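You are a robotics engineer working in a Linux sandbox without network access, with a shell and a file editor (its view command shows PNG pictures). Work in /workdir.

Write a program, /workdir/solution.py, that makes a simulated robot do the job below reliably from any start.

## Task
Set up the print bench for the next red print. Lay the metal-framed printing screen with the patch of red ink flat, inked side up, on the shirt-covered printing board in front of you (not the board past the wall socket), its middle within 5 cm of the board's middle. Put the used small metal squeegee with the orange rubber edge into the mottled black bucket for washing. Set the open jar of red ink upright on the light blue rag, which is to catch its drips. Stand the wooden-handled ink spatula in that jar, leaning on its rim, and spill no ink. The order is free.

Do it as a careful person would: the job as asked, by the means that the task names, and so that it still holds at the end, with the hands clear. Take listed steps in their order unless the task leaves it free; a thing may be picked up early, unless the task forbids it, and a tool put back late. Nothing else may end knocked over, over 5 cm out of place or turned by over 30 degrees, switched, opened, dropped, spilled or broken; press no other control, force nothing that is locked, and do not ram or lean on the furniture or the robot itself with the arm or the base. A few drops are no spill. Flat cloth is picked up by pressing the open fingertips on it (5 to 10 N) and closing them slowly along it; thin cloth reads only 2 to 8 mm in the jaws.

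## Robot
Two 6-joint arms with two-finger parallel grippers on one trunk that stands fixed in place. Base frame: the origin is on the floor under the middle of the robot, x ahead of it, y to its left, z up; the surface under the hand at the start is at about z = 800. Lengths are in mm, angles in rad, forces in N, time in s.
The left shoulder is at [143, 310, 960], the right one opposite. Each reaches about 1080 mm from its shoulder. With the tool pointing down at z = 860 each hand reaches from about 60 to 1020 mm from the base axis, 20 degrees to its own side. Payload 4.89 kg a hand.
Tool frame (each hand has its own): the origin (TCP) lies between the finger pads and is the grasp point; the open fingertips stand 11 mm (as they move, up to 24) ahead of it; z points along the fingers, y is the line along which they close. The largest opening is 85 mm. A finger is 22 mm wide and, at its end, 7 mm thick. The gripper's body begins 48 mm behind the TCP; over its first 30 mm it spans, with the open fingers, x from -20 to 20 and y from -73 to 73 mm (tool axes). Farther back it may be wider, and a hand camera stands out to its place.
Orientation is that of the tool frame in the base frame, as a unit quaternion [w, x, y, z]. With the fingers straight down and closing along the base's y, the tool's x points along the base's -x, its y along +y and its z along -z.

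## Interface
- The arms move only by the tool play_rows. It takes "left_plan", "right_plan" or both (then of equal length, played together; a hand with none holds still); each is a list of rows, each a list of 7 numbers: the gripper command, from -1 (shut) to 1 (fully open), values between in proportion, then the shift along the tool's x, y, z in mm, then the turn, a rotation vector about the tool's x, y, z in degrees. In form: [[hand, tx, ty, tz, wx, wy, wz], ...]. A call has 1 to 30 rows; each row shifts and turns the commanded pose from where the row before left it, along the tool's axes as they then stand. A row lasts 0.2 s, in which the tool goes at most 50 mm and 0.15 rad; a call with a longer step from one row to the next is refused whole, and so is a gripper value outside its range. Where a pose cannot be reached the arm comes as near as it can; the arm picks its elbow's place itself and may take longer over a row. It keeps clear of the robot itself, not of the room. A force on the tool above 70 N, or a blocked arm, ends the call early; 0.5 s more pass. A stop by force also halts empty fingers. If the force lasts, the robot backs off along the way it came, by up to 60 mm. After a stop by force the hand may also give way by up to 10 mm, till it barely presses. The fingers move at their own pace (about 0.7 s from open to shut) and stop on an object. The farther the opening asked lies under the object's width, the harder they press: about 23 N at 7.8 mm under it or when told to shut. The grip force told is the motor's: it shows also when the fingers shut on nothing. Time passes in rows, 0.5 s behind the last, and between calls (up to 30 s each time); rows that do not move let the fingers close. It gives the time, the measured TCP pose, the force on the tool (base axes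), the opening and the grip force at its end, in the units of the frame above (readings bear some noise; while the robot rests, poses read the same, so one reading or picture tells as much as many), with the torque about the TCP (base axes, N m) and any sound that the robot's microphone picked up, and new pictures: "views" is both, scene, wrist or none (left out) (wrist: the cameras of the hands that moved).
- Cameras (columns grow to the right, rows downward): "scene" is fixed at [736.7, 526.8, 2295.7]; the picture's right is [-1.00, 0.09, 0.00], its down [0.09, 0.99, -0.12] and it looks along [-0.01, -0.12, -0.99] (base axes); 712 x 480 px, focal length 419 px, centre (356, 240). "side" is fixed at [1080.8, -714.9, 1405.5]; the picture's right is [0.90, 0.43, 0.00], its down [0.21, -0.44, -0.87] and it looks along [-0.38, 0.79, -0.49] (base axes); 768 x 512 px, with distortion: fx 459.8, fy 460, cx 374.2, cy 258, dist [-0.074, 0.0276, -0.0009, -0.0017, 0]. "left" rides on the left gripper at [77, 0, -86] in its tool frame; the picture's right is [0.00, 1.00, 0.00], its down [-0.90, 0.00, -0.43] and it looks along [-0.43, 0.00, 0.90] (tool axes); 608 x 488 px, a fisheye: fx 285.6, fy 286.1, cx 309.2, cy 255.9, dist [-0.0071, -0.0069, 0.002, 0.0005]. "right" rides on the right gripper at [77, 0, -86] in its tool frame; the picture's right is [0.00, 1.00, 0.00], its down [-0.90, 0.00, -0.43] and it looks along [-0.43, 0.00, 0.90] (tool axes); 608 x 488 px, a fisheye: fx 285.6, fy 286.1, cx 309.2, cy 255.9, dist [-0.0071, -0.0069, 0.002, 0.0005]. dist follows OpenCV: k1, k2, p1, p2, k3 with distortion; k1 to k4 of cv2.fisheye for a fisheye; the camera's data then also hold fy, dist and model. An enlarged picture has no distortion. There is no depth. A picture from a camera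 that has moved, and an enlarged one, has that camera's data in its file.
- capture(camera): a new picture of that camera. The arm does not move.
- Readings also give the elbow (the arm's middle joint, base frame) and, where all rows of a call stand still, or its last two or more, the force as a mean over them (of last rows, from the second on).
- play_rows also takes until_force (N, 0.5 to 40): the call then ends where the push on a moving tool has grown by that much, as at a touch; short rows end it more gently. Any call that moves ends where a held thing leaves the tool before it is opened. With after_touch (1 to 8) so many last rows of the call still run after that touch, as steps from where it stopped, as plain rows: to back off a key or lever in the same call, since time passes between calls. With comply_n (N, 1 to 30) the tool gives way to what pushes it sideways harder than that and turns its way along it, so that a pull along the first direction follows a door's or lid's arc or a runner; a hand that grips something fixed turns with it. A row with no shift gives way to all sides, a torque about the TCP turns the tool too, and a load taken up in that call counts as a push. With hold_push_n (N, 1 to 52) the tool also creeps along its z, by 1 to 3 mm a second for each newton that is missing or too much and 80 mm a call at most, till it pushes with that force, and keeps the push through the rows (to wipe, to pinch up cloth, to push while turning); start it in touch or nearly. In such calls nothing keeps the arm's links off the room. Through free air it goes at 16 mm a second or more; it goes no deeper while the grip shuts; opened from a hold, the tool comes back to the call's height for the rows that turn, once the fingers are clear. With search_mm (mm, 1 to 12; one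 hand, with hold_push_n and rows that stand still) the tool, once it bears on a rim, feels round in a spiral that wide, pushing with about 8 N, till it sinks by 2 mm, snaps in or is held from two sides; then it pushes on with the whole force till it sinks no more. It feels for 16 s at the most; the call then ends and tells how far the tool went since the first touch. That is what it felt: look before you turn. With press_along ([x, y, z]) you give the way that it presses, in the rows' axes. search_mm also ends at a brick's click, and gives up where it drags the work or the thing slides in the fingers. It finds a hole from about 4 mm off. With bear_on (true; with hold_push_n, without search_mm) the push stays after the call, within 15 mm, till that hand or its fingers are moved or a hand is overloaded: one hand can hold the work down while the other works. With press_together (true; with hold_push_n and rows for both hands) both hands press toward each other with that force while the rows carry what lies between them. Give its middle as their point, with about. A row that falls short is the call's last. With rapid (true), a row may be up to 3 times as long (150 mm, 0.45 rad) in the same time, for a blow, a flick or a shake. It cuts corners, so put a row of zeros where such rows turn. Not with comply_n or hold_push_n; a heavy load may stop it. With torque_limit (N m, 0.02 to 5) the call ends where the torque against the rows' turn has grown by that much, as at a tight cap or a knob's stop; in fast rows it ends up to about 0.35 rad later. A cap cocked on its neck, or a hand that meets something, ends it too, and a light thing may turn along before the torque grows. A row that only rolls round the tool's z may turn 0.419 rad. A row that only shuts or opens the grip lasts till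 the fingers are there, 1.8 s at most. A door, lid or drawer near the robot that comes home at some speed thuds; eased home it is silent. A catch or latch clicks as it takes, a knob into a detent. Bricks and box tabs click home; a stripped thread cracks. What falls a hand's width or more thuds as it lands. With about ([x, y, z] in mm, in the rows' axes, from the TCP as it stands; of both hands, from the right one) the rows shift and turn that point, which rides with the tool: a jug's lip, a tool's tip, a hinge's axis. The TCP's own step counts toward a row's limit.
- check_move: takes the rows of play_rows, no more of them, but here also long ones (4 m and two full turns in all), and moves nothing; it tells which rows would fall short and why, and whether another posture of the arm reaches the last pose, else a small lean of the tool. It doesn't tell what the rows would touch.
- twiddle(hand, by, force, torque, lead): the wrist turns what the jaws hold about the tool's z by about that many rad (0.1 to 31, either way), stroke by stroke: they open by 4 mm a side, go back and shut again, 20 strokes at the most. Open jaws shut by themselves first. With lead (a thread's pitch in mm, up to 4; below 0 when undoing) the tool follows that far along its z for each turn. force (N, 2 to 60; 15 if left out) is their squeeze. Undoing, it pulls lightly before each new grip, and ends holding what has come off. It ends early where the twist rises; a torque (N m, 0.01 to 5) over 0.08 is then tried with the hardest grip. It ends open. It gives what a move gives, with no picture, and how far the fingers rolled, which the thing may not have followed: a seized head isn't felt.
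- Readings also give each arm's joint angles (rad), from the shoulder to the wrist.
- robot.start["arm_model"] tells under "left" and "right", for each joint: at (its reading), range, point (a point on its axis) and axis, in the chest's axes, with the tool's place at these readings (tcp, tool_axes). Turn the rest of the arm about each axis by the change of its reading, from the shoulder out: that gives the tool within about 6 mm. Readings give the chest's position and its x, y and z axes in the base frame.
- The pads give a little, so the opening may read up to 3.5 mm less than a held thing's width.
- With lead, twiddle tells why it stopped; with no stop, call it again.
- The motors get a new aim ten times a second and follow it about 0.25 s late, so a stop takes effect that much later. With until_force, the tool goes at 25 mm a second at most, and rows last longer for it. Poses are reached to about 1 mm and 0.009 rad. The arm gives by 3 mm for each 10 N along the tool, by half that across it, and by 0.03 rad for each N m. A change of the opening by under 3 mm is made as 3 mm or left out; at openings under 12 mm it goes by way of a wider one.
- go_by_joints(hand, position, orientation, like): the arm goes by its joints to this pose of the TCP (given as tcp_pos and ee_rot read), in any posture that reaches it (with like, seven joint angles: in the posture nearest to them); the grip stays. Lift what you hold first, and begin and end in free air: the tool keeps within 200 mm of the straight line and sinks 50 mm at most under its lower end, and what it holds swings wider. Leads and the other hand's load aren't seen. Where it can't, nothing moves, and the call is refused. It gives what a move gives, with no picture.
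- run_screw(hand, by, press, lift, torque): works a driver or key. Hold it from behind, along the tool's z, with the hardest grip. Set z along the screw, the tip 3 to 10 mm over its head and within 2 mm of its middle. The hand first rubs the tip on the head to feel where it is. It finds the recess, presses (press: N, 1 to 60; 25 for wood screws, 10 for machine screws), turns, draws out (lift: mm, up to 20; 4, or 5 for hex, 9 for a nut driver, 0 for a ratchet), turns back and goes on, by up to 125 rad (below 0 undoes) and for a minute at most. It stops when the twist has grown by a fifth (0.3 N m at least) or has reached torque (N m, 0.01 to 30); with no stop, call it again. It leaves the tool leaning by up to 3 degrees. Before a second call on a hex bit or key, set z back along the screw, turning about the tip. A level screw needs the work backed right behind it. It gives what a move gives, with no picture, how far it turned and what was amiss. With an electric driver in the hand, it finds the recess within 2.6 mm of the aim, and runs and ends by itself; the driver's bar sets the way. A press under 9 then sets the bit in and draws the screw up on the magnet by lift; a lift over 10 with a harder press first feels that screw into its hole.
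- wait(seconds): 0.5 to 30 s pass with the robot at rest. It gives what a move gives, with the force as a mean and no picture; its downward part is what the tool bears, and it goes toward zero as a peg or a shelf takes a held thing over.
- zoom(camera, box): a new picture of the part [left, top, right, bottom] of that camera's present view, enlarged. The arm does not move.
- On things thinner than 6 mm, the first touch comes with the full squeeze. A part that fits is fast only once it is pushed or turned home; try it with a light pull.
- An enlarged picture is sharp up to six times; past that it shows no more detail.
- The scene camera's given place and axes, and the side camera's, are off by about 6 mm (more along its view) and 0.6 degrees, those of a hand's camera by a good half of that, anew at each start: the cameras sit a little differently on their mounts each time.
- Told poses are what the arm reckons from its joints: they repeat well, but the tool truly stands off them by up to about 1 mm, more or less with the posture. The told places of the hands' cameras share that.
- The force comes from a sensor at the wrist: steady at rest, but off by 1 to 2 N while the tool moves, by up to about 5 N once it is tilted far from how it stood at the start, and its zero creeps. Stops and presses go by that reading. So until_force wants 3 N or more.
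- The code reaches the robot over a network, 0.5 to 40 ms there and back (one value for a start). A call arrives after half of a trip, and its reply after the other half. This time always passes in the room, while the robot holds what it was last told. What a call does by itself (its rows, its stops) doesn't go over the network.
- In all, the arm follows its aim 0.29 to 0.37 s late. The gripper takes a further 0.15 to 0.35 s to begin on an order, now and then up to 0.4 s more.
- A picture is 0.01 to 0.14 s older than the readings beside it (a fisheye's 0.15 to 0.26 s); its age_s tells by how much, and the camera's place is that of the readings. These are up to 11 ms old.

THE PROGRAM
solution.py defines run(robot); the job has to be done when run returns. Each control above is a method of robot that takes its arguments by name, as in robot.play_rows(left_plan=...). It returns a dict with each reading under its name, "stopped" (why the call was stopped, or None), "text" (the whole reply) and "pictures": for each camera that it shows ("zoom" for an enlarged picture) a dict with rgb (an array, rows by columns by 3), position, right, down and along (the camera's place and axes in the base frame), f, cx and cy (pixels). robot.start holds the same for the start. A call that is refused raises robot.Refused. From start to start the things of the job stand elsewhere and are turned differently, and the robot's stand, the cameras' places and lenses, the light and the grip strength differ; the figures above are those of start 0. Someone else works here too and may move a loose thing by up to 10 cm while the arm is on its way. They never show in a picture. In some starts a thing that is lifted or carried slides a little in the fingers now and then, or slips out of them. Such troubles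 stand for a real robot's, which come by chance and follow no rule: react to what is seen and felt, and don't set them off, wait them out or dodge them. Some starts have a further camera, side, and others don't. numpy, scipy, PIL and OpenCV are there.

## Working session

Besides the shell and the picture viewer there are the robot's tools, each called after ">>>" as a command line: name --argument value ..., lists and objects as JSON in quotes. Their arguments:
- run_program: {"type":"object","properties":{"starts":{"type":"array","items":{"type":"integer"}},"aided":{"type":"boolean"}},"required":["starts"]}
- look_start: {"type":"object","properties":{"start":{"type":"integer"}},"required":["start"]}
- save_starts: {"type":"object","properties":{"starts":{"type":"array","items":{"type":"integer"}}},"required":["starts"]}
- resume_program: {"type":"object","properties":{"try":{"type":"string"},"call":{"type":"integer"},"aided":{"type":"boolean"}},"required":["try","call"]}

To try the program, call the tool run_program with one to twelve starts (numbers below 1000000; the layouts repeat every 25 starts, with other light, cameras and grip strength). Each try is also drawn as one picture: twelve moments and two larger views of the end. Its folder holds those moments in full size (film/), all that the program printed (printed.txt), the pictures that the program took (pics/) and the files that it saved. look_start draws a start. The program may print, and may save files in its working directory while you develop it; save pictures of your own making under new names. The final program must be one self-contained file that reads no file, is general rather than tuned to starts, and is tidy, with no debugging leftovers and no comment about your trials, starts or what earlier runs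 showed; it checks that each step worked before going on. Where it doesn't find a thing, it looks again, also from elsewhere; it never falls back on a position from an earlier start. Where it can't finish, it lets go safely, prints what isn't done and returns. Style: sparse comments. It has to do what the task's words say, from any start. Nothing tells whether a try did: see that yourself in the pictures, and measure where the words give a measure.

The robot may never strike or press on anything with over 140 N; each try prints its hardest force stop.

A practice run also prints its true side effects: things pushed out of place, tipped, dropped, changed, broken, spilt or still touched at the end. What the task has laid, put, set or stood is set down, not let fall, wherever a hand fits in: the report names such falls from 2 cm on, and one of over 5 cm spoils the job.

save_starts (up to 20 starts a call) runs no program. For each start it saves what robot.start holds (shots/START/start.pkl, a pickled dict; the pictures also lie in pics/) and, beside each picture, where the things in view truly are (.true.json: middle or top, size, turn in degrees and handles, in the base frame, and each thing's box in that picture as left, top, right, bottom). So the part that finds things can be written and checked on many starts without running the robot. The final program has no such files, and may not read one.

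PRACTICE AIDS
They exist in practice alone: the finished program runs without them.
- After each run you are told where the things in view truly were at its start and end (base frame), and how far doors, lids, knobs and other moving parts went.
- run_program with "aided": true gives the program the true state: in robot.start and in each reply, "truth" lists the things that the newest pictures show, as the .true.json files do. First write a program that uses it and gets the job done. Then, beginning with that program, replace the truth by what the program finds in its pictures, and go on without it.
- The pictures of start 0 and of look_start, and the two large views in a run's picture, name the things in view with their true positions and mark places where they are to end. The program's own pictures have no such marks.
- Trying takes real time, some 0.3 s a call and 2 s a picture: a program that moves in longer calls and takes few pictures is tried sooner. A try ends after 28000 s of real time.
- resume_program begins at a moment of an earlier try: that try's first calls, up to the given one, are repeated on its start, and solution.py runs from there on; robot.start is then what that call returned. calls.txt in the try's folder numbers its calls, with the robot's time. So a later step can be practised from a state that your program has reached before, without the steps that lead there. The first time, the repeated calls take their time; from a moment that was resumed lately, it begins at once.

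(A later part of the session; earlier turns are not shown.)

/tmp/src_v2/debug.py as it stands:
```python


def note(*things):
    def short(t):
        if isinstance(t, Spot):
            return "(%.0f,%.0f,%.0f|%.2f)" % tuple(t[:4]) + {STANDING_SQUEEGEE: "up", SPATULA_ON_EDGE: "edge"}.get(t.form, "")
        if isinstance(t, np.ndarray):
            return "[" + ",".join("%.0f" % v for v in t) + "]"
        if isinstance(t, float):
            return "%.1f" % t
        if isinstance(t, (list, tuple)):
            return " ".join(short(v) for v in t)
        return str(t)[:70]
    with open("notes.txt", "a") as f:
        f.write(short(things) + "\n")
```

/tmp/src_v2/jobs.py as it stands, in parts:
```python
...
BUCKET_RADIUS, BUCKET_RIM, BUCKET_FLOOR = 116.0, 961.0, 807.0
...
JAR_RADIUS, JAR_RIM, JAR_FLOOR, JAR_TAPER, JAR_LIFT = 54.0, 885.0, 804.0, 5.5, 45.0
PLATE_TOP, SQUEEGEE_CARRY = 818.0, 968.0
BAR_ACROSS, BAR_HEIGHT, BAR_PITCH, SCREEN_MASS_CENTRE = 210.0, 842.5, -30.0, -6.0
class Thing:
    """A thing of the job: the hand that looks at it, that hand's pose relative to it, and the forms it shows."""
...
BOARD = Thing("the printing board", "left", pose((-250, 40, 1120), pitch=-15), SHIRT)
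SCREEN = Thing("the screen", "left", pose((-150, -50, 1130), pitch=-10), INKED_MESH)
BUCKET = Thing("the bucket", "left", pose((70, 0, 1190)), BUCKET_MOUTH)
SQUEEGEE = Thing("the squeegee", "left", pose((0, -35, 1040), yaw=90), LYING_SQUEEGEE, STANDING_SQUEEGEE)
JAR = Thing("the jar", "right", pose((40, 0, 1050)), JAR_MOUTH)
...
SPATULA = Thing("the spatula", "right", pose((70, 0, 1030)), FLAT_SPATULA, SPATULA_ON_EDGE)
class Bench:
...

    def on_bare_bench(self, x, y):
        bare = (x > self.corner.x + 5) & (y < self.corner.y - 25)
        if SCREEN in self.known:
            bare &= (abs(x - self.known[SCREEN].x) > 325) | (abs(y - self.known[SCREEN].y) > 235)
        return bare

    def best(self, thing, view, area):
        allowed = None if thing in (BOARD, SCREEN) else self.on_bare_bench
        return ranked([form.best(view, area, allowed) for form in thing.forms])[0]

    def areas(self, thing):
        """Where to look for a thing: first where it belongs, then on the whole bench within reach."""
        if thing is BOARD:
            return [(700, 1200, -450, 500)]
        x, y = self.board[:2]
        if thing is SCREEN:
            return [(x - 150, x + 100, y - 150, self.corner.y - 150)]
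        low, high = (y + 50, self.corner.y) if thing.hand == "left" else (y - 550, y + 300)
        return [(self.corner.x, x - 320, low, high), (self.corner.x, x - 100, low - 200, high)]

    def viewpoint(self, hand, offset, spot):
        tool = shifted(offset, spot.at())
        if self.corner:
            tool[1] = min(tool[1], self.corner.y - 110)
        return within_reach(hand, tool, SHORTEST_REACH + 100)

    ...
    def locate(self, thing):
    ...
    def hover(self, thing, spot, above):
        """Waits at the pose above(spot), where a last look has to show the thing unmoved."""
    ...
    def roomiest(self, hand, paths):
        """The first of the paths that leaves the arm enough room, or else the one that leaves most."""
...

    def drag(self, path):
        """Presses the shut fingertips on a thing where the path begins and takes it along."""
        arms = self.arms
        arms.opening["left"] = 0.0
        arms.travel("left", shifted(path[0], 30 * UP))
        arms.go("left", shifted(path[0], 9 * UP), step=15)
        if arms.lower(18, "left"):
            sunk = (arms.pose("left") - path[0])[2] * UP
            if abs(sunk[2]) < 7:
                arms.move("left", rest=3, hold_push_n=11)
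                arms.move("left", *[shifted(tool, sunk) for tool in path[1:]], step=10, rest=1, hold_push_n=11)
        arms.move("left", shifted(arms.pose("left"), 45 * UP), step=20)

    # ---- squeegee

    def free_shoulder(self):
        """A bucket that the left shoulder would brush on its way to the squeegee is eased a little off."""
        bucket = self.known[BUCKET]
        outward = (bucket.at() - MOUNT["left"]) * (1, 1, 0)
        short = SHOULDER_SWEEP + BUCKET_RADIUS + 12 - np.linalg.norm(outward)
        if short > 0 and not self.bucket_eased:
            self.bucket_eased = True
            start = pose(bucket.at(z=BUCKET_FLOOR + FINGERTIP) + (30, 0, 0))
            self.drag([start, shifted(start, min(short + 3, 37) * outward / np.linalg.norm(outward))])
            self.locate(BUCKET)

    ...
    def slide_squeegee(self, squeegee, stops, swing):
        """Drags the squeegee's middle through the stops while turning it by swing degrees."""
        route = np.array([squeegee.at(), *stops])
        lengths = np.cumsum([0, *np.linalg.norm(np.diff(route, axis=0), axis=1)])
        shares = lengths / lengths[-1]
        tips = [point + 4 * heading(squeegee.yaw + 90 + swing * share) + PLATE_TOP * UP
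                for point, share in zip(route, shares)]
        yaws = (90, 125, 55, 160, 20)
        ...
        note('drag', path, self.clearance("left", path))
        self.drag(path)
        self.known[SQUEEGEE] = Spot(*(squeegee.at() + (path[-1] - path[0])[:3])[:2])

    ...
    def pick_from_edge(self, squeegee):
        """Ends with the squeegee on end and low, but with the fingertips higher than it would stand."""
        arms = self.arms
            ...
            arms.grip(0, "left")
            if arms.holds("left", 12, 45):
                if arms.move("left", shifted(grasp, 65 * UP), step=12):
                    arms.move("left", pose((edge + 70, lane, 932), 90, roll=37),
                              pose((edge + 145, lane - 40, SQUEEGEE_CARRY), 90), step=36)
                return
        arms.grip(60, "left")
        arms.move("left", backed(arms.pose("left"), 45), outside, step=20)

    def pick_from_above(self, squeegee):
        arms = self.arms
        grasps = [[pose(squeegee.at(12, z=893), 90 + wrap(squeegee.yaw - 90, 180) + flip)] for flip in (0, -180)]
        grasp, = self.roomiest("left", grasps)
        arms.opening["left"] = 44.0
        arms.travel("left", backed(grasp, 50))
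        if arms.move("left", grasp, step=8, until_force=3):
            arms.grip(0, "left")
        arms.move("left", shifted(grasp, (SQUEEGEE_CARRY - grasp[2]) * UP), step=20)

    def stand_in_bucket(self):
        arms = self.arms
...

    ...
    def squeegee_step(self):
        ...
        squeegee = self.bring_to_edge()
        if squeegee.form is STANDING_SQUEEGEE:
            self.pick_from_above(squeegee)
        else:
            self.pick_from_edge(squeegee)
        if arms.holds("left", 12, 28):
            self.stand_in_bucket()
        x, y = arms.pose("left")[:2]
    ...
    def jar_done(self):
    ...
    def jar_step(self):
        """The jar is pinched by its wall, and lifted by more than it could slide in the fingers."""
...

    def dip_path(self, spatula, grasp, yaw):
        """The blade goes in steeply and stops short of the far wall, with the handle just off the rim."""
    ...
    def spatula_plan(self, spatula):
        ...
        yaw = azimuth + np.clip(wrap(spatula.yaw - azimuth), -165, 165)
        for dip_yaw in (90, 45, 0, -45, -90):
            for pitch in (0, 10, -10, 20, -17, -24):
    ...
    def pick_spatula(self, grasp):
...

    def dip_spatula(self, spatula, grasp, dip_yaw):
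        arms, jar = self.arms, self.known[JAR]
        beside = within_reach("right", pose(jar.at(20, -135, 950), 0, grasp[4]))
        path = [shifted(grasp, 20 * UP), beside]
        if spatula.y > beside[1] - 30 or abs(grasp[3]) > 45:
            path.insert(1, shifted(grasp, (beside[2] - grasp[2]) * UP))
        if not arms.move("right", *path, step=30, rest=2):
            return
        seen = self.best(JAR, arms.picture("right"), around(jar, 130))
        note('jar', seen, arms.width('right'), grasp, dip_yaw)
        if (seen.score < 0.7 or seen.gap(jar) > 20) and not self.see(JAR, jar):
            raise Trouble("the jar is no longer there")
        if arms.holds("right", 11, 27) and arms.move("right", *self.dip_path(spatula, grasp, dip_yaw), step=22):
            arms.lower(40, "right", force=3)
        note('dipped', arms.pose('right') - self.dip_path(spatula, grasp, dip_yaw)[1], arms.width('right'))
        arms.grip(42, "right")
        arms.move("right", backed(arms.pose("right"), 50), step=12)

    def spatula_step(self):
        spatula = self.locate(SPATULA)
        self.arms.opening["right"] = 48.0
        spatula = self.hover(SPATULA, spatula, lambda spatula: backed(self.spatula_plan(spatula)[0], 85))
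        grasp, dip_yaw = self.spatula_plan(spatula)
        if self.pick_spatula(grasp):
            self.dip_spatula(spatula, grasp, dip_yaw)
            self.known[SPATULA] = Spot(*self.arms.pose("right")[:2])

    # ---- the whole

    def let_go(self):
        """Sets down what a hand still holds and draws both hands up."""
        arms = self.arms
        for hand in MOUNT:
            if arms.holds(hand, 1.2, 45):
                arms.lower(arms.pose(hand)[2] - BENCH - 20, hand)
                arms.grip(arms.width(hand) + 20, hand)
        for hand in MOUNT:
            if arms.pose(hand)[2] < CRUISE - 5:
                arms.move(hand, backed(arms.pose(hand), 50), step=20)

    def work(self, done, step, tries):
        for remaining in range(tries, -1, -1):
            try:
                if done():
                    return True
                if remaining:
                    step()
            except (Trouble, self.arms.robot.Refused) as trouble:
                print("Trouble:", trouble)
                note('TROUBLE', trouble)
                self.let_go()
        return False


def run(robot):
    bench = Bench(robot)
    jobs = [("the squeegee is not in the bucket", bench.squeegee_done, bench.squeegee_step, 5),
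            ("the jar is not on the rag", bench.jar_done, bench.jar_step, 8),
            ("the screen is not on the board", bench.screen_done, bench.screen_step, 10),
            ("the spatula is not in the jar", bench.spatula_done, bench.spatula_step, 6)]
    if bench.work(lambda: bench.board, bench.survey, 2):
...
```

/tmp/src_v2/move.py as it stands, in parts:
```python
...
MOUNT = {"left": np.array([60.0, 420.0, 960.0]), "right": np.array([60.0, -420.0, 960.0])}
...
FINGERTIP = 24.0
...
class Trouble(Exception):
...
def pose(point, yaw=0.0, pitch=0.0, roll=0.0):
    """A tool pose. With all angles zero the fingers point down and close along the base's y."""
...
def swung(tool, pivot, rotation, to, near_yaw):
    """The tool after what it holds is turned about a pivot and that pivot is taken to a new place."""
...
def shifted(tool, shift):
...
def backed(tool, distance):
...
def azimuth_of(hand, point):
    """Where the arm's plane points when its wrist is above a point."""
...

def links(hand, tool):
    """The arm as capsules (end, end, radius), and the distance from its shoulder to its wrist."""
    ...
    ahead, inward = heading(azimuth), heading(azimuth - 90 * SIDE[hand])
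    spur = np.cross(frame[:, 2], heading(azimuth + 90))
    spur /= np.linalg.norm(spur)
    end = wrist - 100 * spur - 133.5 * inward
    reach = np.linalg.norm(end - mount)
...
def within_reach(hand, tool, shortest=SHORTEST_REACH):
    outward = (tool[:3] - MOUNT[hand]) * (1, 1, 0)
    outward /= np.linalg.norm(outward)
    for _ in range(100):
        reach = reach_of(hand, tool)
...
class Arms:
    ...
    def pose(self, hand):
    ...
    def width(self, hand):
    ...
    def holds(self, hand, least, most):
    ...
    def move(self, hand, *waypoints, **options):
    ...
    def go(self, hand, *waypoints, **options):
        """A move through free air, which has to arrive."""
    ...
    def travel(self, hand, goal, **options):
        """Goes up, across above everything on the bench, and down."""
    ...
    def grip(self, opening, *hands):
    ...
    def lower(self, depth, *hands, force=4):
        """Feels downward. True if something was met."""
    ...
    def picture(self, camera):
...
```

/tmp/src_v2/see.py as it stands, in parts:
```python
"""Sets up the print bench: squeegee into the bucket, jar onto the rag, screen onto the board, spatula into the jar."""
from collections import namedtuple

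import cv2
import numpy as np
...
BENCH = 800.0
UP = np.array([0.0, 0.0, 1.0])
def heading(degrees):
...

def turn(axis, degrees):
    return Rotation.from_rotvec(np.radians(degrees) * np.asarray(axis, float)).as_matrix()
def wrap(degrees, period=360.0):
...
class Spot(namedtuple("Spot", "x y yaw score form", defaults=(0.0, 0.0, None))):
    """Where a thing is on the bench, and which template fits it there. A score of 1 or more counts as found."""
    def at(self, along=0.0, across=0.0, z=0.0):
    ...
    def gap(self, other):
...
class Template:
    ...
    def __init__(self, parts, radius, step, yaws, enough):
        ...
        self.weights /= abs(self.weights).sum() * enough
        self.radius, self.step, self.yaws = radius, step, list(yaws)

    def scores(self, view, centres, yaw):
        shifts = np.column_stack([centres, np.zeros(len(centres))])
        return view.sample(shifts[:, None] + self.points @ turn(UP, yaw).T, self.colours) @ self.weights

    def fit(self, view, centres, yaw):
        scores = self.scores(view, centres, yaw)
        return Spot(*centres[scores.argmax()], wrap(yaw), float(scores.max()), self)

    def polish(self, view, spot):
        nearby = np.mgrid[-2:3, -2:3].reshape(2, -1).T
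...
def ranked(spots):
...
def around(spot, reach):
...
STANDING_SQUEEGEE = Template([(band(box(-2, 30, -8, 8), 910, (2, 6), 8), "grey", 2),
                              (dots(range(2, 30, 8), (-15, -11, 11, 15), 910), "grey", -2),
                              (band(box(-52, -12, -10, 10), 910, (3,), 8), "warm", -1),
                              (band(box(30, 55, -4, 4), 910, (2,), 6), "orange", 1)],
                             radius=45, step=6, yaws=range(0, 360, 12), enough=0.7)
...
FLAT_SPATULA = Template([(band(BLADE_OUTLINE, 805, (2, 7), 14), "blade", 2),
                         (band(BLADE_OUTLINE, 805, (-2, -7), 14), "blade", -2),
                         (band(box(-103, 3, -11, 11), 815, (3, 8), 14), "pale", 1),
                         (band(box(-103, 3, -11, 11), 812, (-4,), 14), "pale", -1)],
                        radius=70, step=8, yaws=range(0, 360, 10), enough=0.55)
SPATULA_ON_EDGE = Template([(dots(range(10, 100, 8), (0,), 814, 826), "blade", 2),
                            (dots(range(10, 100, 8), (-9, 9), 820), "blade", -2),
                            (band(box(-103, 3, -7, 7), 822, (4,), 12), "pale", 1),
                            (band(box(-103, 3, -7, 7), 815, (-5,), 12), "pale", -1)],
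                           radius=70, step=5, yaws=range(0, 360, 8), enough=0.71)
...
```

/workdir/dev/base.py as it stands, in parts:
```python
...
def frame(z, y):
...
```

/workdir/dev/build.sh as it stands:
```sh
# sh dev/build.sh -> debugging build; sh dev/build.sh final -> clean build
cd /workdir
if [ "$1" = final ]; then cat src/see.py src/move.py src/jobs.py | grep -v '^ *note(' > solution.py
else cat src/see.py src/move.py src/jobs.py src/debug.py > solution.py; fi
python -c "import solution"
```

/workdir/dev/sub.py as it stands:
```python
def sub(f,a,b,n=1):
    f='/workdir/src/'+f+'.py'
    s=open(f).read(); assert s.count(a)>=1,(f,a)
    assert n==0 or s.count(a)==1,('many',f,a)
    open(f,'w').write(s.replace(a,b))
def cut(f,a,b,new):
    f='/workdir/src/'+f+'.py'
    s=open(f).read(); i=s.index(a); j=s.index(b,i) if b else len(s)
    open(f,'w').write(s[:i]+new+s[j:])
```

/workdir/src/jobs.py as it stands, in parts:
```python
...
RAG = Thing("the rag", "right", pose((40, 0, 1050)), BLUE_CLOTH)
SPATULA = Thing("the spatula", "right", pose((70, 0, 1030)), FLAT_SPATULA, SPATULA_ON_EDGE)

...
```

```bash
cd /workdir/dev && python - <<'E'
from sub import *
S='see'; J='jobs'
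sub(S,'''        self.radius, self.step, self.yaws = radius, step, list(yaws)

''','''        self.radius, self.step, self.yaws = radius, step, list(yaws)
        self.slope = 0.0

    def propped(self, slope):
        """The same thing with its front end resting on something higher."""
        form = copy(self)
        heel = np.array([self.points[:, 0].min(), 0, BENCH])
        form.points, form.slope = heel + (self.points - heel) @ turn((0, 1, 0), -slope).T, slope
        return form

''')
sub(S,'from collections import namedtuple\n','from collections import namedtuple\nfrom copy import copy\n')
sub(J,'''SPATULA = Thing("the spatula", "right", pose((70, 0, 1030)), FLAT_SPATULA, SPATULA_ON_EDGE)''',
'''SPATULA = Thing("the spatula", "right", pose((70, 0, 1030)), FLAT_SPATULA, SPATULA_ON_EDGE,
                FLAT_SPATULA.propped(13), FLAT_SPATULA.propped(25))''')
E
cd /workdir; sh dev/build.sh; N=7 python dev/tform.py runs/024_start{18,20,21,24} | cut -c1-140; N=2 python dev/tform.py runs/023_start* runs/022_start5* | cut -c1-140
```

```text
024_start18/173_right.png z1117 (413,-153,-1|1.51) (350,-142,91|0.84) (409,-149,1|1.11) (417,-152,1|0.92) WIN 0
024_start18/176_right.png z982 (421,-152,0|1.36) (411,-156,-8|0.53) (489,-153,175|0.77) (417,-154,-0|0.56) WIN 0
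024_start18/186_right.png z1116 (484,-140,0|1.45) (354,-130,-95|0.72) (463,-143,-1|0.92) (456,-139,-1|0.68) WIN 0
024_start18/190_right.png z982 (490,-139,0|1.26) (339,-208,-92|0.60) (423,-139,0|0.62) (467,-207,107|0.44) WIN 0
024_start18/199_right.png z1114 (509,-91,-25|0.54) (436,52,2|0.49) (487,-102,-7|0.98) (489,-83,-21|0.56) WIN 2
024_start18/201_right.png z1116 (610,-128,170|0.92) (673,-125,93|0.52) (602,-126,170|0.91) (585,-123,166|0.82) WIN 0
024_start18/203_right.png z983 (510,-110,-8|1.40) (499,-114,-13|0.54) (576,-120,168|0.80) (533,-110,176|0.69) WIN 0
024_start20/175_right.png z1115 (312,-149,-0|1.55) (254,-135,-95|0.71) (311,-148,1|1.08) (324,-147,1|0.86) WIN 0
024_start20/177_right.png z996 (315,-149,-0|1.38) (301,-145,4|0.55) (309,-150,-1|0.79) (353,-144,-166|0.57) WIN 0
024_start20/185_right.png z1035 (467,7,-4|0.93) (469,-0,-9|0.70) (472,7,-2|0.93) (448,12,2|0.73) WIN 0
024_start20/190_right.png z1115 (456,7,-1|1.18) (462,5,175|0.85) (475,8,-1|1.10) (466,10,1|1.17) WIN 0
024_start20/192_right.png z996 (476,8,-3|0.89) (454,1,-7|0.64) (460,8,-1|0.99) (460,9,-1|0.71) WIN 2
024_start20/194_right.png z1116 (450,9,-1|1.16) (459,2,-7|0.73) (476,8,-1|1.08) (474,8,0|1.07) WIN 0
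024_start20/197_right.png z997 (474,9,-2|0.88) (455,1,-7|0.62) (464,9,-2|0.98) (491,6,170|0.70) WIN 2
024_start21/264_right.png z1115 (363,-146,1|1.56) (360,-150,-6|0.77) (360,-148,0|1.15) (368,-148,0|0.90) WIN 0
024_start21/267_right.png z983 (372,-147,1|1.29) (362,-152,-5|0.54) (356,-147,2|0.69) (371,-143,176|0.56) WIN 0
024_start21/281_right.png z1115 (445,-69,20|1.52) (448,-74,16|0.81) (448,-68,19|1.04) (452,-65,21|0.88) WIN 0
024_start21/293_right.png z1116 (450,-162,16|1.15) (483,-140,27|0.50) (441,-143,10|0.57) (465,-145,25|0.88) WIN 0
024_start21/295_right.png z1115 (456,-161,19|1.53) (447,-170,15|0.79) (447,-167,20|1.02) (462,-157,20|0.90) WIN 0
024_start21/306_right.png z1115 (471,-121,8|1.48) (470,-124,3|0.77) (470,-117,10|0.94) (475,-111,14|0.87) WIN 0
024_start21/308_right.png z1116 (470,-121,9|1.52) (471,-125,3|0.79) (473,-119,7|1.04) (479,-116,8|0.86) WIN 0
024_start24/125_right.png z1024 (365,-198,-1|1.34) (476,-179,-175|0.46) (372,-187,4|0.86) (394,-179,6|0.58) WIN 0
024_start24/177_right.png z1116 (365,-200,1|1.57) (364,-194,6|0.72) (363,-196,0|1.13) (372,-196,1|0.94) WIN 0
024_start24/180_right.png z997 (370,-199,0|1.37) (337,-204,-6|0.55) (363,-199,-1|0.81) (391,-200,-172|0.57) WIN 0
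024_start24/192_right.png z1115 (367,-201,2|1.54) (365,-193,6|0.72) (363,-200,1|1.03) (371,-194,3|0.96) WIN 0
024_start24/194_right.png z997 (370,-199,1|1.37) (343,-204,-4|0.55) (364,-200,0|0.78) (392,-201,-172|0.57) WIN 0
024_start24/204_right.png z1115 (300,-200,-100|0.54) (307,-194,-95|0.70) (412,-135,-2|0.93) (408,-142,-6|0.66) WIN 2
024_start24/206_right.png z1116 (435,-129,0|1.49) (435,-135,-3|0.79) (437,-129,-0|1.04) (445,-127,2|0.90) WIN 0
023_start58/146_right.png z1116 (412,-99,0|1.54) (409,-95,7|0.77) (409,-101,-1|1.24) (424,-102,-1|0.92) WIN 0
023_start58/160_right.png z1116 (471,-165,0|1.48) (457,-158,6|0.76) (456,-157,3|1.05) (450,-152,5|0.73) WIN 0
023_start60/116_right.png z1116 (411,-151,1|1.57) (409,-154,-6|0.76) (409,-153,-0|1.18) (425,-153,-0|0.92) WIN 0
023_start60/119_right.png z983 (421,-150,1|1.42) (411,-145,6|0.56) (487,-148,-175|0.77) (420,-152,-173|0.61) WIN 0
023_start63/115_right.png z1113 (370,-99,-1|1.54) (312,-97,-95|0.72) (360,-100,-0|1.01) (378,-101,-1|0.89) WIN 0
023_start63/118_right.png z969 (373,-99,-0|1.29) (366,-105,-5|0.57) (433,-101,176|0.74) (360,-102,-175|0.58) WIN 0
023_start64/125_right.png z1116 (317,-347,-1|1.52) (316,-342,4|0.72) (319,-347,-1|1.08) (323,-345,0|0.93) WIN 0
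023_start64/128_right.png z1015 (317,-348,-1|1.38) (253,-353,-95|0.66) (319,-348,1|0.83) (318,-346,2|0.64) WIN 0
023_start65/134_right.png z1113 (306,-251,-1|1.54) (304,-255,-7|0.74) (305,-253,-1|1.08) (312,-249,0|0.92) WIN 0
023_start65/136_right.png z1010 (309,-252,-0|1.35) (290,-257,-4|0.60) (307,-251,1|0.79) (359,-250,-173|0.59) WIN 0
023_start66/176_right.png z1116 (417,-200,-0|1.56) (414,-205,-6|0.75) (415,-204,-0|1.18) (423,-204,-1|0.89) WIN 0
023_start66/179_right.png z996 (425,-200,-0|1.37) (405,-207,-5|0.55) (377,-201,-2|0.72) (444,-198,174|0.53) WIN 0
022_start52/110_right.png z1114 (365,-149,0|1.57) (362,-145,7|0.75) (364,-147,1|1.13) (377,-148,1|0.89) WIN 0
022_start52/112_right.png z998 (369,-148,0|1.37) (337,-152,-4|0.54) (364,-148,-1|0.82) (406,-143,-166|0.56) WIN 0
022_start54/111_right.png z1117 (411,-151,-0|1.51) (412,-154,-6|0.75) (415,-149,1|1.06) (421,-147,1|0.89) WIN 0
022_start54/113_right.png z997 (409,-151,-0|1.29) (398,-155,-5|0.57) (393,-149,2|0.61) (444,-151,-172|0.57) WIN 0
022_start55/119_right.png z1115 (414,-201,-1|1.54) (412,-206,-5|0.76) (417,-201,-2|1.05) (421,-199,0|0.91) WIN 0
022_start55/121_right.png z998 (414,-203,-0|1.30) (384,-205,-6|0.53) (411,-204,-2|0.75) (452,-197,-167|0.56) WIN 0
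022_start56/111_right.png z1117 (365,-152,-1|1.55) (364,-150,5|0.74) (366,-153,-1|1.04) (374,-155,-2|0.91) WIN 0
022_start56/113_right.png z997 (364,-152,-1|1.36) (334,-157,-6|0.56) (360,-153,-1|0.78) (401,-147,-166|0.62) WIN 0
022_start58/134_right.png z1114 (413,-99,0|1.53) (408,-95,7|0.77) (409,-101,-0|1.21) (416,-97,1|0.96) WIN 0
022_start58/136_right.png z997 (400,-98,0|0.96) (319,-190,-85|0.61) (370,-97,1|0.78) (300,-122,96|0.60) WIN 0
022_start59/112_right.png z1116 (409,-149,-0|1.53) (406,-153,-7|0.73) (405,-148,0|1.14) (402,-150,0|0.82) WIN 0
022_start59/114_right.png z998 (415,-150,0|1.15) (396,-157,-6|0.58) (368,-151,-2|0.60) (451,-157,172|0.48) WIN 0
```

```bash
cd /workdir && cp /tmp/src_v2/*.py src/ && cd dev && python - <<'E'
from sub import *
J='jobs'
cut(J,'    def on_bare_bench','    def areas','''    def on_bare_bench(self, x, y):
        bare = (x > self.corner.x + 5) & (y < self.corner.y - 25)
        if SCREEN in self.known:
            bare &= (abs(x - self.known[SCREEN].x) > 325) | (abs(y - self.known[SCREEN].y) > 235)
        return bare

    def beside_bucket(self, x, y):
        bucket = self.known[BUCKET]
        return self.on_bare_bench(x, y) & (np.hypot(x - bucket.x, y - bucket.y) > BUCKET_RADIUS + 10)

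    def best(self, thing, view, area):
        allowed = {BOARD: None, SCREEN: None, SQUEEGEE: self.beside_bucket}.get(thing, self.on_bare_bench)
        return ranked([form.best(view, area, allowed) for form in thing.forms])[0]

''')
sub(J,'''        if self.corner:
            tool[1] = min(tool[1], self.corner.y - 110)
''','''        if self.corner and tool[1] > self.corner.y - 100:
            # Turned round, the camera is on the wall's side and has the bench as its background.
            tool[1], tool[3] = self.corner.y - 120, -90
''')
cut(J,'    def drag(','    # ---- squeegee','''    def drag(self, hand, path, push):
        """Presses the shut fingertips on a thing where the path begins and takes it along."""
        arms = self.arms
        arms.opening[hand] = 0.0
        arms.travel(hand, shifted(path[0], 30 * UP))
        arms.go(hand, shifted(path[0], 15 * UP), step=15)
        if arms.lower(24, hand):
            sunk = (arms.pose(hand) - path[0])[2]
            if sunk > -7:
                arms.move(hand, rest=3, hold_push_n=push)
                arms.move(hand, *[shifted(tool, sunk * UP) for tool in path[1:]], step=10, rest=1, hold_push_n=push)
        arms.move(hand, shifted(arms.pose(hand), 45 * UP), step=20)

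''')
sub(J,'self.drag([start, shifted(start, min(short + 3, 37) * outward / np.linalg.norm(outward))])','self.drag("left", [start, shifted(start, min(short + 3, 37) * unit(outward))], 11)')
sub(J,'        self.drag(path)\n','        self.drag("left", path, 11)\n')
sub('see','def turn(axis','def unit(vector):\n    return vector / np.linalg.norm(vector)\n\n\ndef turn(axis')
sub('move','''    spur = np.cross(frame[:, 2], heading(azimuth + 90))
    spur /= np.linalg.norm(spur)
''','''    spur = unit(np.cross(frame[:, 2], heading(azimuth + 90)))
''')
sub('move','''    outward = (tool[:3] - MOUNT[hand]) * (1, 1, 0)
    outward /= np.linalg.norm(outward)
''','''    outward = unit((tool[:3] - MOUNT[hand]) * (1, 1, 0))
''')
sub('move','def links(hand','''def wrist_yaw(hand, point, yaw):
    """The nearest yaw that the wrist can take above a point."""
    azimuth = azimuth_of(hand, point)
    return azimuth + np.clip(wrap(yaw - azimuth), -165, 165)


def links(hand''')
# squeegee picks report whether they ended well
sub(J,'''            if arms.holds("left", 12, 45):
                if arms.move("left", shifted(grasp, 65 * UP), step=12):
                    arms.move("left", pose((edge + 70, lane, 932), 90, roll=37),
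                              pose((edge + 145, lane - 40, SQUEEGEE_CARRY), 90), step=36)
                return
        arms.grip(60, "left")
        arms.move("left", backed(arms.pose("left"), 45), outside, step=20)
''','''            if arms.holds("left", 12, 45):
                return (arms.move("left", shifted(grasp, 65 * UP), step=12)
                        and arms.move("left", pose((edge + 70, lane, 932), 90, roll=37),
                                      pose((edge + 145, lane - 40, SQUEEGEE_CARRY), 90), step=36))
        arms.grip(60, "left")
        arms.move("left", backed(arms.pose("left"), 45), outside, step=20)
        return False
''')
cut(J,'    def pick_from_above','    def stand_in_bucket','''    def pick_from_above(self, squeegee):
        arms = self.arms
        yaw = 90 + wrap(squeegee.yaw - 90, 180)
        grasp, = self.roomiest("left", [[pose(squeegee.at(along, z=893), yaw)] for along in (12, 0, 22)])
        arms.opening["left"] = 44.0
        arms.travel("left", backed(grasp, 50))
        if arms.move("left", grasp, step=8, until_force=3):
            arms.grip(0, "left")
        return arms.move("left", shifted(grasp, (SQUEEGEE_CARRY - grasp[2]) * UP), step=20)

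''')
sub(J,'''        if squeegee.form is STANDING_SQUEEGEE:
            self.pick_from_above(squeegee)
        else:
            self.pick_from_edge(squeegee)
        if arms.holds("left", 12, 28):
''','''        pick = self.pick_from_above if squeegee.form is STANDING_SQUEEGEE else self.pick_from_edge
        if pick(squeegee) and arms.holds("left", 12, 28):
''')
cut(J,'    def dip_path','        for dip_yaw in','''    def draw_clear(self, spatula):
        """A spatula close beside the jar, or with its blade on the jar or the frame, is drawn away by its handle."""
        jar, handle, tip = self.known[JAR].at(), spatula.at(-65), spatula.at(103)
        if np.linalg.norm(handle - jar) < 135 or np.linalg.norm(tip - jar) < JAR_RADIUS + 5:
            way = unit(handle - jar)
        elif not self.on_bare_bench(*tip[:2]):
            way = -heading(spatula.yaw)
        else:
            return False
        yaw = wrist_yaw("right", handle, np.degrees(np.arctan2(-way[1], -way[0])))
        start = backed(pose(handle + HANDLE_TOP * UP, yaw), FINGERTIP)
        note('draw', start, way * 100)
        self.drag("right", [start, shifted(start, 50 * way)], 6)
        self.known[SPATULA] = Spot(*(spatula.at() + 50 * way)[:2])
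        return True

    def dip_path(self, spatula, grasp, yaw):
        """The blade goes toward the far corner of the jar's floor: from nearer by, the handle tips it out."""
        tip = spatula.at(103, z=BENCH + 3)
        rotation = turn(UP, yaw) @ turn((0, 1, 0), 43) @ turn(UP, -grasp[3])
        return [swung(grasp, tip, rotation, self.known[JAR].at(z=z) + beyond * heading(yaw), yaw)
                for beyond, z in ((15, JAR_RIM + 30), (38, JAR_FLOOR + 22))]

    def spatula_plan(self, spatula):
        """A grasp and a way into the jar, best from the near side, so that only the blade passes over the ink."""
        yaw = wrist_yaw("right", spatula.at(-55), spatula.yaw)
''')
cut(J,'    def dip_spatula','    # ---- the whole','''    def dip_spatula(self, spatula, grasp, dip_yaw):
        arms, jar = self.arms, self.known[JAR]
        beside = within_reach("right", pose(jar.at(-45, -155, 950), -20, grasp[4]))
        path = [shifted(grasp, 20 * UP), beside]
        if spatula.y > beside[1] or abs(grasp[3]) > 45:
            path.insert(1, shifted(grasp, (beside[2] - grasp[2]) * UP))
        if not arms.move("right", *path, step=30, rest=2):
            return
        seen = self.best(JAR, arms.picture("right"), around(jar, 130))
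        note('jar', jar, seen, arms.width('right'), grasp, dip_yaw)
        if seen.score < 0.7 or seen.gap(jar) > 13:
            arms.move("right", *reversed(path[:-1]), step=30)
            raise Trouble("the jar is no longer there")
        if arms.holds("right", 11, 27) and arms.move("right", *self.dip_path(spatula, grasp, dip_yaw), step=22):
            arms.lower(34, "right", force=5)
            note('dipped', arms.pose('right') - self.dip_path(spatula, grasp, dip_yaw)[1], arms.width('right'))
            arms.grip(42, "right")
            arms.move("right", backed(arms.pose("right"), 50), step=12)

    def spatula_step(self):
        if not self.jar_done():
            return self.jar_step()
        spatula = self.locate(SPATULA)
        if self.draw_clear(spatula):
            return
        self.arms.opening["right"] = 48.0
        spatula = self.hover(SPATULA, spatula, lambda spatula: backed(self.spatula_plan(spatula)[0], 85))
        grasp, dip_yaw = self.spatula_plan(spatula)
        if self.pick_spatula(grasp):
            self.dip_spatula(spatula, grasp, dip_yaw)
            self.known[SPATULA] = Spot(*self.arms.pose("right")[:2])

''')
sub(J,'PLATE_TOP, SQUEEGEE_CARRY = 818.0, 968.0','PLATE_TOP, SQUEEGEE_CARRY, HANDLE_TOP = 818.0, 968.0, 816.0')
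cut(J,'    def let_go','def run','''    def let_go(self):
        """Sets down what a hand still holds and draws the hands back."""
        arms = self.arms
        for hand in MOUNT:
            if arms.holds(hand, 1.2, 45):
                note('LET GO', hand, arms.pose(hand), arms.width(hand))
                arms.lower(arms.pose(hand)[2] - BENCH - 20, hand)
                arms.grip(arms.width(hand) + 20, hand)
        for hand in MOUNT:
            if arms.pose(hand)[2] < 925:
                arms.move(hand, backed(arms.pose(hand), 40), step=20)

    def work(self, done, step, tries):
        for remaining in range(tries, -1, -1):
            try:
                if done():
                    return True
                if remaining:
                    step()
            except (Trouble, self.arms.robot.Refused) as trouble:
                print("Trouble:", trouble)
                note('TROUBLE', trouble)
            self.let_go()
        return False


''')
sub(J,'bench.squeegee_step, 5)','bench.squeegee_step, 8)')
sub(J,'bench.spatula_step, 6)','bench.spatula_step, 10)')
E
cd /workdir; sh dev/build.sh
cat > dev/d2.py <<'E'

def truth(robot, hand="right"):
    T = {t["name"]: t for t in robot.capture(camera="scene")["truth"]}
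    T.update({t["name"]: t for t in robot.capture(camera=hand)["truth"]})
    s, j = T.get("ink spatula", {}), T.get("red ink jar", {})
    return s.get("centre"), s.get("yaw"), s.get("tilt"), s.get("foot_top_z"), "jar", j.get("centre"), j.get("tilt")

def run(robot):
    b = Bench(robot); arms = b.arms
    arms.opening["right"] = 0.0
    b.board = Spot(978, 90); b.corner = Spot(353, 998)
    b.known[JAR] = jar = Spot(497.6, 154.0)
    spatula = Spot(503, -109, -9)
    grasp = backed(pose(spatula.at(-55, z=BENCH + 2.5 + 11 * np.sin(np.radians(10))), -9, -10), FINGERTIP)
    arms.move("right", pose(jar.at(-45, -155, 950), -20, grasp[4]), rest=2)
    print(b.best(JAR, arms.picture("right"), around(jar, 130))[:4])
    path = b.dip_path(spatula, grasp, 90)
    arms.move("right", *path, step=22); print(arms.pose("right").round(1), arms.state["right_wrist_force"], truth(robot))
    arms.lower(34, "right", force=5)
    print((arms.pose("right") - path[1]).round(1), arms.state["right_wrist_force"], truth(robot))
    arms.grip(42, "right"); print(truth(robot))
    arms.move("right", backed(arms.pose("right"), 50), step=12); print(truth(robot))
E
cat src/see.py src/move.py src/jobs.py src/debug.py dev/d2.py > solution.py
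```

```text
(no output)
```

>>> resume_program --try "024_start18" --call 175 --aided true

```text
start 18: the program ran to its end; ended at 348 s after 14 calls; force stops 0; side effects: none; picture: runs/026_start18/film.png
truly, at the start (base frame, mm): inking screen middle [981.0, 730.0, 827.0], turned -90.0 degrees; left platen top [978.0, 90.0, 812.0], turned -90.0 degrees; small squeegee middle [406.0, 737.0, 810.0], turned -16.0 degrees; small bucket middle [514.0, 433.0, 880.0], turned -80.0 degrees; red ink jar middle [544.0, -41.0, 843.0], turned -107.0 degrees; wiping rag middle [500.0, 161.0, 802.0], its own corners [[395.0, 248.0, 800.0], [410.0, 57.0, 800.0], [601.0, 76.0, 800.0], [585.0, 265.0, 800.0]], 96% lying open; ink spatula middle [413.0, -150.0, 808.0], turned 0.0 degrees; red jar top [544.0, -41.0, 804.0], turned -107.0 degrees
truly, at the end (base frame, mm): inking screen middle [967.0, 82.0, 829.0], turned -90.0 degrees; left platen top [978.0, 90.0, 812.0], turned -90.0 degrees; small squeegee middle [518.0, 425.0, 859.0], turned -13.0 degrees; small bucket middle [514.0, 433.0, 880.0], turned -80.0 degrees; red ink jar middle [498.0, 153.0, 843.0], turned -106.0 degrees; wiping rag middle [500.0, 161.0, 801.0], its own corners [[394.0, 250.0, 800.0], [409.0, 56.0, 800.0], [603.0, 75.0, 800.0], [587.0, 267.0, 800.0]], 99% lying open; ink spatula middle [497.0, 122.0, 878.0], turned 89.0 degrees; red jar top [498.0, 153.0, 805.0], turned -106.0 degrees
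(np.float64(496.6), np.float64(153.0), np.float64(0.0), 1.5870257645822416)
[ 4.977e+02  9.100e+01  9.547e+02  8.990e+01  3.280e+01 -7.000e-01] [0.2, -1.0, -0.2] ([498.0, 116.0, 898.0], 90.0, 47, [817.0, 978.0], 'jar', [498.0, 156.0, 843.0], 0)
[  0.3   0.6 -16.1  -0.1  -0.2  -0.7] [0.8, 0.1, 0.0] ([498.0, 117.0, 882.0], 90.0, 46, [802.0, 962.0], 'jar', [498.0, 153.0, 843.0], 0)
([497.0, 122.0, 878.0], 89.0, 44, [800.0, 955.0], 'jar', [498.0, 153.0, 843.0], 0)
([497.0, 122.0, 878.0], 89.0, 44, [800.0, 955.0], 'jar', [498.0, 153.0, 843.0], 0)
```

```bash
cd /workdir && cat src/see.py src/move.py src/jobs.py src/debug.py dev/drops.py > solution.py && python -c "import solution"
```

```text
(no output)
```

>>> run_program --starts '[17,20,21,23,24,4,7,14]' --aided true

```text
start 17: the program ran to its end; ended at 483 s after 269 calls; force stops 0; side effects: none; picture: runs/027_start17/film.png
truly, at the start (base frame, mm): inking screen middle [931.0, 680.0, 827.0], turned -90.0 degrees; left platen top [928.0, 40.0, 812.0], turned -90.0 degrees; small squeegee middle [368.0, 749.0, 810.0], turned 68.0 degrees; small bucket middle [466.0, 463.0, 880.0], turned 91.0 degrees; red ink jar middle [470.0, -88.0, 843.0], turned -68.0 degrees; wiping rag middle [450.0, 111.0, 802.0], its own corners [[345.0, 198.0, 800.0], [360.0, 7.0, 800.0], [551.0, 26.0, 800.0], [535.0, 215.0, 800.0]], 96% lying open; ink spatula middle [363.0, -200.0, 808.0], turned 0.0 degrees; red jar top [470.0, -88.0, 804.0], turned -68.0 degrees
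truly, at the end (base frame, mm): inking screen middle [916.0, 29.0, 829.0], turned -90.0 degrees; left platen top [928.0, 40.0, 812.0], turned -90.0 degrees; small squeegee middle [476.0, 476.0, 859.0], turned 19.0 degrees; small bucket middle [466.0, 463.0, 880.0], turned 91.0 degrees; red ink jar middle [451.0, 117.0, 843.0], turned -71.0 degrees; wiping rag middle [450.0, 111.0, 801.0], its own corners [[344.0, 200.0, 800.0], [359.0, 6.0, 800.0], [552.0, 25.0, 800.0], [537.0, 218.0, 800.0]], 99% lying open; ink spatula middle [450.0, 86.0, 878.0], turned 90.0 degrees; red jar top [451.0, 117.0, 805.0], turned -71.0 degrees
The bench is set up.

start 20: the program ran to its end; ended at 394 s after 229 calls; force stops 0; side effects: none; picture: runs/027_start20/film.png
truly, at the start (base frame, mm): inking screen middle [881.0, 730.0, 827.0], turned -90.0 degrees; left platen top [878.0, 90.0, 812.0], turned -90.0 degrees; small squeegee middle [391.0, 708.0, 810.0], turned 57.0 degrees; small bucket middle [415.0, 432.0, 880.0], turned 90.0 degrees; red ink jar middle [316.0, -22.0, 843.0], turned 101.0 degrees; wiping rag middle [400.0, 161.0, 802.0], its own corners [[295.0, 248.0, 800.0], [310.0, 57.0, 800.0], [501.0, 76.0, 800.0], [485.0, 265.0, 800.0]], 96% lying open; ink spatula middle [313.0, -150.0, 808.0], turned 0.0 degrees; red jar top [316.0, -22.0, 804.0], turned 101.0 degrees
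truly, at the end (base frame, mm): inking screen middle [867.0, 89.0, 829.0], turned -90.0 degrees; left platen top [878.0, 90.0, 812.0], turned -90.0 degrees; small squeegee middle [423.0, 421.0, 859.0], turned -52.0 degrees; small bucket middle [418.0, 433.0, 880.0], turned 90.0 degrees; red ink jar middle [396.0, 160.0, 843.0], turned 105.0 degrees; wiping rag middle [400.0, 162.0, 801.0], its own corners [[294.0, 251.0, 800.0], [309.0, 56.0, 800.0], [502.0, 76.0, 800.0], [487.0, 268.0, 800.0]], 99% lying open; ink spatula middle [395.0, 130.0, 878.0], turned 90.0 degrees; red jar top [396.0, 160.0, 805.0], turned 105.0 degrees
The bench is set up.

start 21: the program ran to its end; ended at 351 s after 193 calls; force stops 0; side effects: none; picture: runs/027_start21/film.png
truly, at the start (base frame, mm): inking screen middle [931.0, 730.0, 827.0], turned -90.0 degrees; left platen top [928.0, 90.0, 812.0], turned -90.0 degrees; small squeegee middle [492.0, 921.0, 810.0], turned -154.0 degrees; small bucket middle [458.0, 384.0, 880.0], turned -178.0 degrees; red ink jar middle [467.0, -264.0, 843.0], turned 138.0 degrees; wiping rag middle [450.0, 161.0, 802.0], its own corners [[345.0, 248.0, 800.0], [360.0, 57.0, 800.0], [551.0, 76.0, 800.0], [535.0, 265.0, 800.0]], 96% lying open; ink spatula middle [363.0, -150.0, 808.0], turned 0.0 degrees; red jar top [467.0, -264.0, 804.0], turned 138.0 degrees
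truly, at the end (base frame, mm): inking screen middle [926.0, 84.0, 829.0], turned -90.0 degrees; left platen top [928.0, 90.0, 812.0], turned -90.0 degrees; small squeegee middle [462.0, 394.0, 859.0], turned -7.0 degrees; small bucket middle [458.0, 384.0, 880.0], turned -178.0 degrees; red ink jar middle [453.0, 164.0, 843.0], turned 135.0 degrees; wiping rag middle [450.0, 162.0, 801.0], its own corners [[344.0, 251.0, 800.0], [360.0, 56.0, 800.0], [552.0, 76.0, 800.0], [537.0, 268.0, 800.0]], 98% lying open; ink spatula middle [455.0, 133.0, 878.0], turned 93.0 degrees; red jar top [453.0, 164.0, 805.0], turned 135.0 degrees
The bench is set up.

start 23: the program ran to its end; ended at 335 s after 182 calls; force stops 0; side effects: small squeegee was dropped, not set down; small squeegee was let fall 12 cm into its place; picture: runs/027_start23/film.png
truly, at the start (base frame, mm): inking screen middle [981.0, 730.0, 827.0], turned -90.0 degrees; left platen top [978.0, 90.0, 812.0], turned -90.0 degrees; small squeegee middle [491.0, 828.0, 810.0], turned -27.0 degrees; small bucket middle [518.0, 423.0, 880.0], turned -174.0 degrees; red ink jar middle [449.0, -40.0, 843.0], turned -75.0 degrees; wiping rag middle [500.0, 161.0, 802.0], its own corners [[395.0, 248.0, 800.0], [410.0, 57.0, 800.0], [601.0, 76.0, 800.0], [585.0, 265.0, 800.0]], 96% lying open; ink spatula middle [413.0, -150.0, 808.0], turned 0.0 degrees; red jar top [449.0, -40.0, 804.0], turned -75.0 degrees
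truly, at the end (base frame, mm): inking screen middle [964.0, 93.0, 829.0], turned -90.0 degrees; left platen top [978.0, 90.0, 812.0], turned -90.0 degrees; small squeegee middle [522.0, 433.0, 859.0], turned -29.0 degrees; small bucket middle [518.0, 432.0, 880.0], turned -177.0 degrees; red ink jar middle [497.0, 157.0, 843.0], turned -75.0 degrees; wiping rag middle [500.0, 161.0, 801.0], its own corners [[394.0, 250.0, 800.0], [409.0, 56.0, 800.0], [602.0, 75.0, 800.0], [587.0, 268.0, 800.0]], 98% lying open; ink spatula middle [497.0, 126.0, 878.0], turned 91.0 degrees; red jar top [497.0, 157.0, 805.0], turned -75.0 degrees
The bench is set up.

start 24: the program ran to its end; ended at 653 s after 370 calls; force stops 0; side effects: none; picture: runs/027_start24/film.png
truly, at the start (base frame, mm): inking screen middle [931.0, 680.0, 827.0], turned -90.0 degrees; left platen top [928.0, 40.0, 812.0], turned -90.0 degrees; small squeegee middle [520.0, 758.0, 810.0], turned 93.0 degrees; small bucket middle [480.0, 339.0, 880.0], turned 180.0 degrees; red ink jar middle [517.0, -61.0, 843.0], turned -86.0 degrees; wiping rag middle [450.0, 111.0, 802.0], its own corners [[345.0, 198.0, 800.0], [360.0, 7.0, 800.0], [551.0, 26.0, 800.0], [535.0, 215.0, 800.0]], 96% lying open; ink spatula middle [363.0, -200.0, 808.0], turned 0.0 degrees; red jar top [517.0, -61.0, 804.0], turned -86.0 degrees
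truly, at the end (base frame, mm): inking screen middle [916.0, 40.0, 829.0], turned -90.0 degrees; left platen top [928.0, 40.0, 812.0], turned -90.0 degrees; small squeegee middle [487.0, 337.0, 859.0], turned 135.0 degrees; small bucket middle [480.0, 337.0, 880.0], turned -180.0 degrees; red ink jar middle [453.0, 108.0, 843.0], turned -90.0 degrees; wiping rag middle [450.0, 111.0, 801.0], its own corners [[344.0, 200.0, 800.0], [359.0, 6.0, 800.0], [552.0, 25.0, 800.0], [537.0, 218.0, 800.0]], 99% lying open; ink spatula middle [454.0, 77.0, 879.0], turned 92.0 degrees; red jar top [453.0, 108.0, 805.0], turned -90.0 degrees
Trouble: the squeegee could not be brought to the edge
Trouble: the squeegee could not be brought to the edge
The bench is set up.

start 4: the program ran to its end; ended at 223 s after 112 calls; force stops 0; side effects: none; picture: runs/027_start4/film.png
truly, at the start (base frame, mm): inking screen middle [981.0, 730.0, 827.0], turned -90.0 degrees; left platen top [978.0, 90.0, 812.0], turned -90.0 degrees; small squeegee middle [480.0, 756.0, 810.0], turned -72.0 degrees; small bucket middle [449.0, 444.0, 880.0], turned 170.0 degrees; red ink jar middle [463.0, -31.0, 843.0], turned -153.0 degrees; wiping rag middle [500.0, 161.0, 802.0], its own corners [[395.0, 248.0, 800.0], [410.0, 57.0, 800.0], [601.0, 76.0, 800.0], [585.0, 265.0, 800.0]], 96% lying open; ink spatula middle [413.0, -150.0, 808.0], turned 0.0 degrees; red jar top [463.0, -31.0, 804.0], turned -153.0 degrees
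truly, at the end (base frame, mm): inking screen middle [965.0, 85.0, 829.0], turned -90.0 degrees; left platen top [978.0, 90.0, 812.0], turned -90.0 degrees; small squeegee middle [452.0, 427.0, 859.0], turned 2.0 degrees; small bucket middle [449.0, 444.0, 880.0], turned 170.0 degrees; red ink jar middle [508.0, 155.0, 843.0], turned -164.0 degrees; wiping rag middle [500.0, 161.0, 801.0], its own corners [[394.0, 250.0, 800.0], [409.0, 56.0, 800.0], [602.0, 75.0, 800.0], [587.0, 268.0, 800.0]], 99% lying open; ink spatula middle [512.0, 125.0, 878.0], turned 93.0 degrees; red jar top [508.0, 155.0, 805.0], turned -164.0 degrees
The bench is set up.

start 7: the program ran to its end; ended at 474 s after 248 calls; force stops 0; side effects: none; picture: runs/027_start7/film.png
truly, at the start (base frame, mm): inking screen middle [981.0, 780.0, 827.0], turned -90.0 degrees; left platen top [978.0, 140.0, 812.0], turned -90.0 degrees; small squeegee middle [427.0, 815.0, 810.0], turned 12.0 degrees; small bucket middle [500.0, 470.0, 880.0], turned -90.0 degrees; red ink jar middle [500.0, 10.0, 843.0], turned -90.0 degrees; wiping rag middle [500.0, 211.0, 802.0], its own corners [[395.0, 298.0, 800.0], [410.0, 107.0, 800.0], [601.0, 126.0, 800.0], [585.0, 315.0, 800.0]], 96% lying open; ink spatula middle [413.0, -100.0, 808.0], turned 0.0 degrees; red jar top [500.0, 10.0, 804.0], turned -90.0 degrees
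truly, at the end (base frame, mm): inking screen middle [963.0, 138.0, 829.0], turned -90.0 degrees; left platen top [978.0, 140.0, 812.0], turned -90.0 degrees; small squeegee middle [498.0, 459.0, 859.0], turned 95.0 degrees; small bucket middle [500.0, 470.0, 880.0], turned -90.0 degrees; red ink jar middle [503.0, 212.0, 843.0], turned -95.0 degrees; wiping rag middle [500.0, 211.0, 801.0], its own corners [[394.0, 300.0, 800.0], [408.0, 105.0, 800.0], [603.0, 125.0, 800.0], [587.0, 318.0, 800.0]], 100% lying open; ink spatula middle [508.0, 181.0, 878.0], turned 99.0 degrees; red jar top [503.0, 212.0, 805.0], turned -95.0 degrees
The bench is set up.

start 14: the program ran to its end; ended at 541 s after 311 calls; force stops 0; side effects: none; picture: runs/027_start14/film.png
truly, at the start (base frame, mm): inking screen middle [881.0, 530.0, 827.0], turned -90.0 degrees; left platen top [878.0, -110.0, 812.0], turned -90.0 degrees; small squeegee middle [439.0, 718.0, 810.0], turned 175.0 degrees; small bucket middle [367.0, 287.0, 880.0], turned -176.0 degrees; red ink jar middle [388.0, -223.0, 843.0], turned 83.0 degrees; wiping rag middle [400.0, -39.0, 802.0], its own corners [[295.0, 48.0, 800.0], [310.0, -143.0, 800.0], [501.0, -124.0, 800.0], [485.0, 65.0, 800.0]], 96% lying open; ink spatula middle [313.0, -350.0, 808.0], turned 0.0 degrees; red jar top [388.0, -223.0, 804.0], turned 83.0 degrees
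truly, at the end (base frame, mm): inking screen middle [865.0, -118.0, 829.0], turned -90.0 degrees; left platen top [878.0, -110.0, 812.0], turned -90.0 degrees; small squeegee middle [384.0, 289.0, 859.0], turned -10.0 degrees; small bucket middle [381.0, 280.0, 880.0], turned -176.0 degrees; red ink jar middle [400.0, -40.0, 843.0], turned 81.0 degrees; wiping rag middle [400.0, -39.0, 801.0], its own corners [[294.0, 51.0, 800.0], [307.0, -144.0, 800.0], [502.0, -124.0, 800.0], [487.0, 68.0, 800.0]], 100% lying open; ink spatula middle [400.0, -72.0, 878.0], turned 90.0 degrees; red jar top [400.0, -40.0, 805.0], turned 81.0 degrees
The bench is set up.
```

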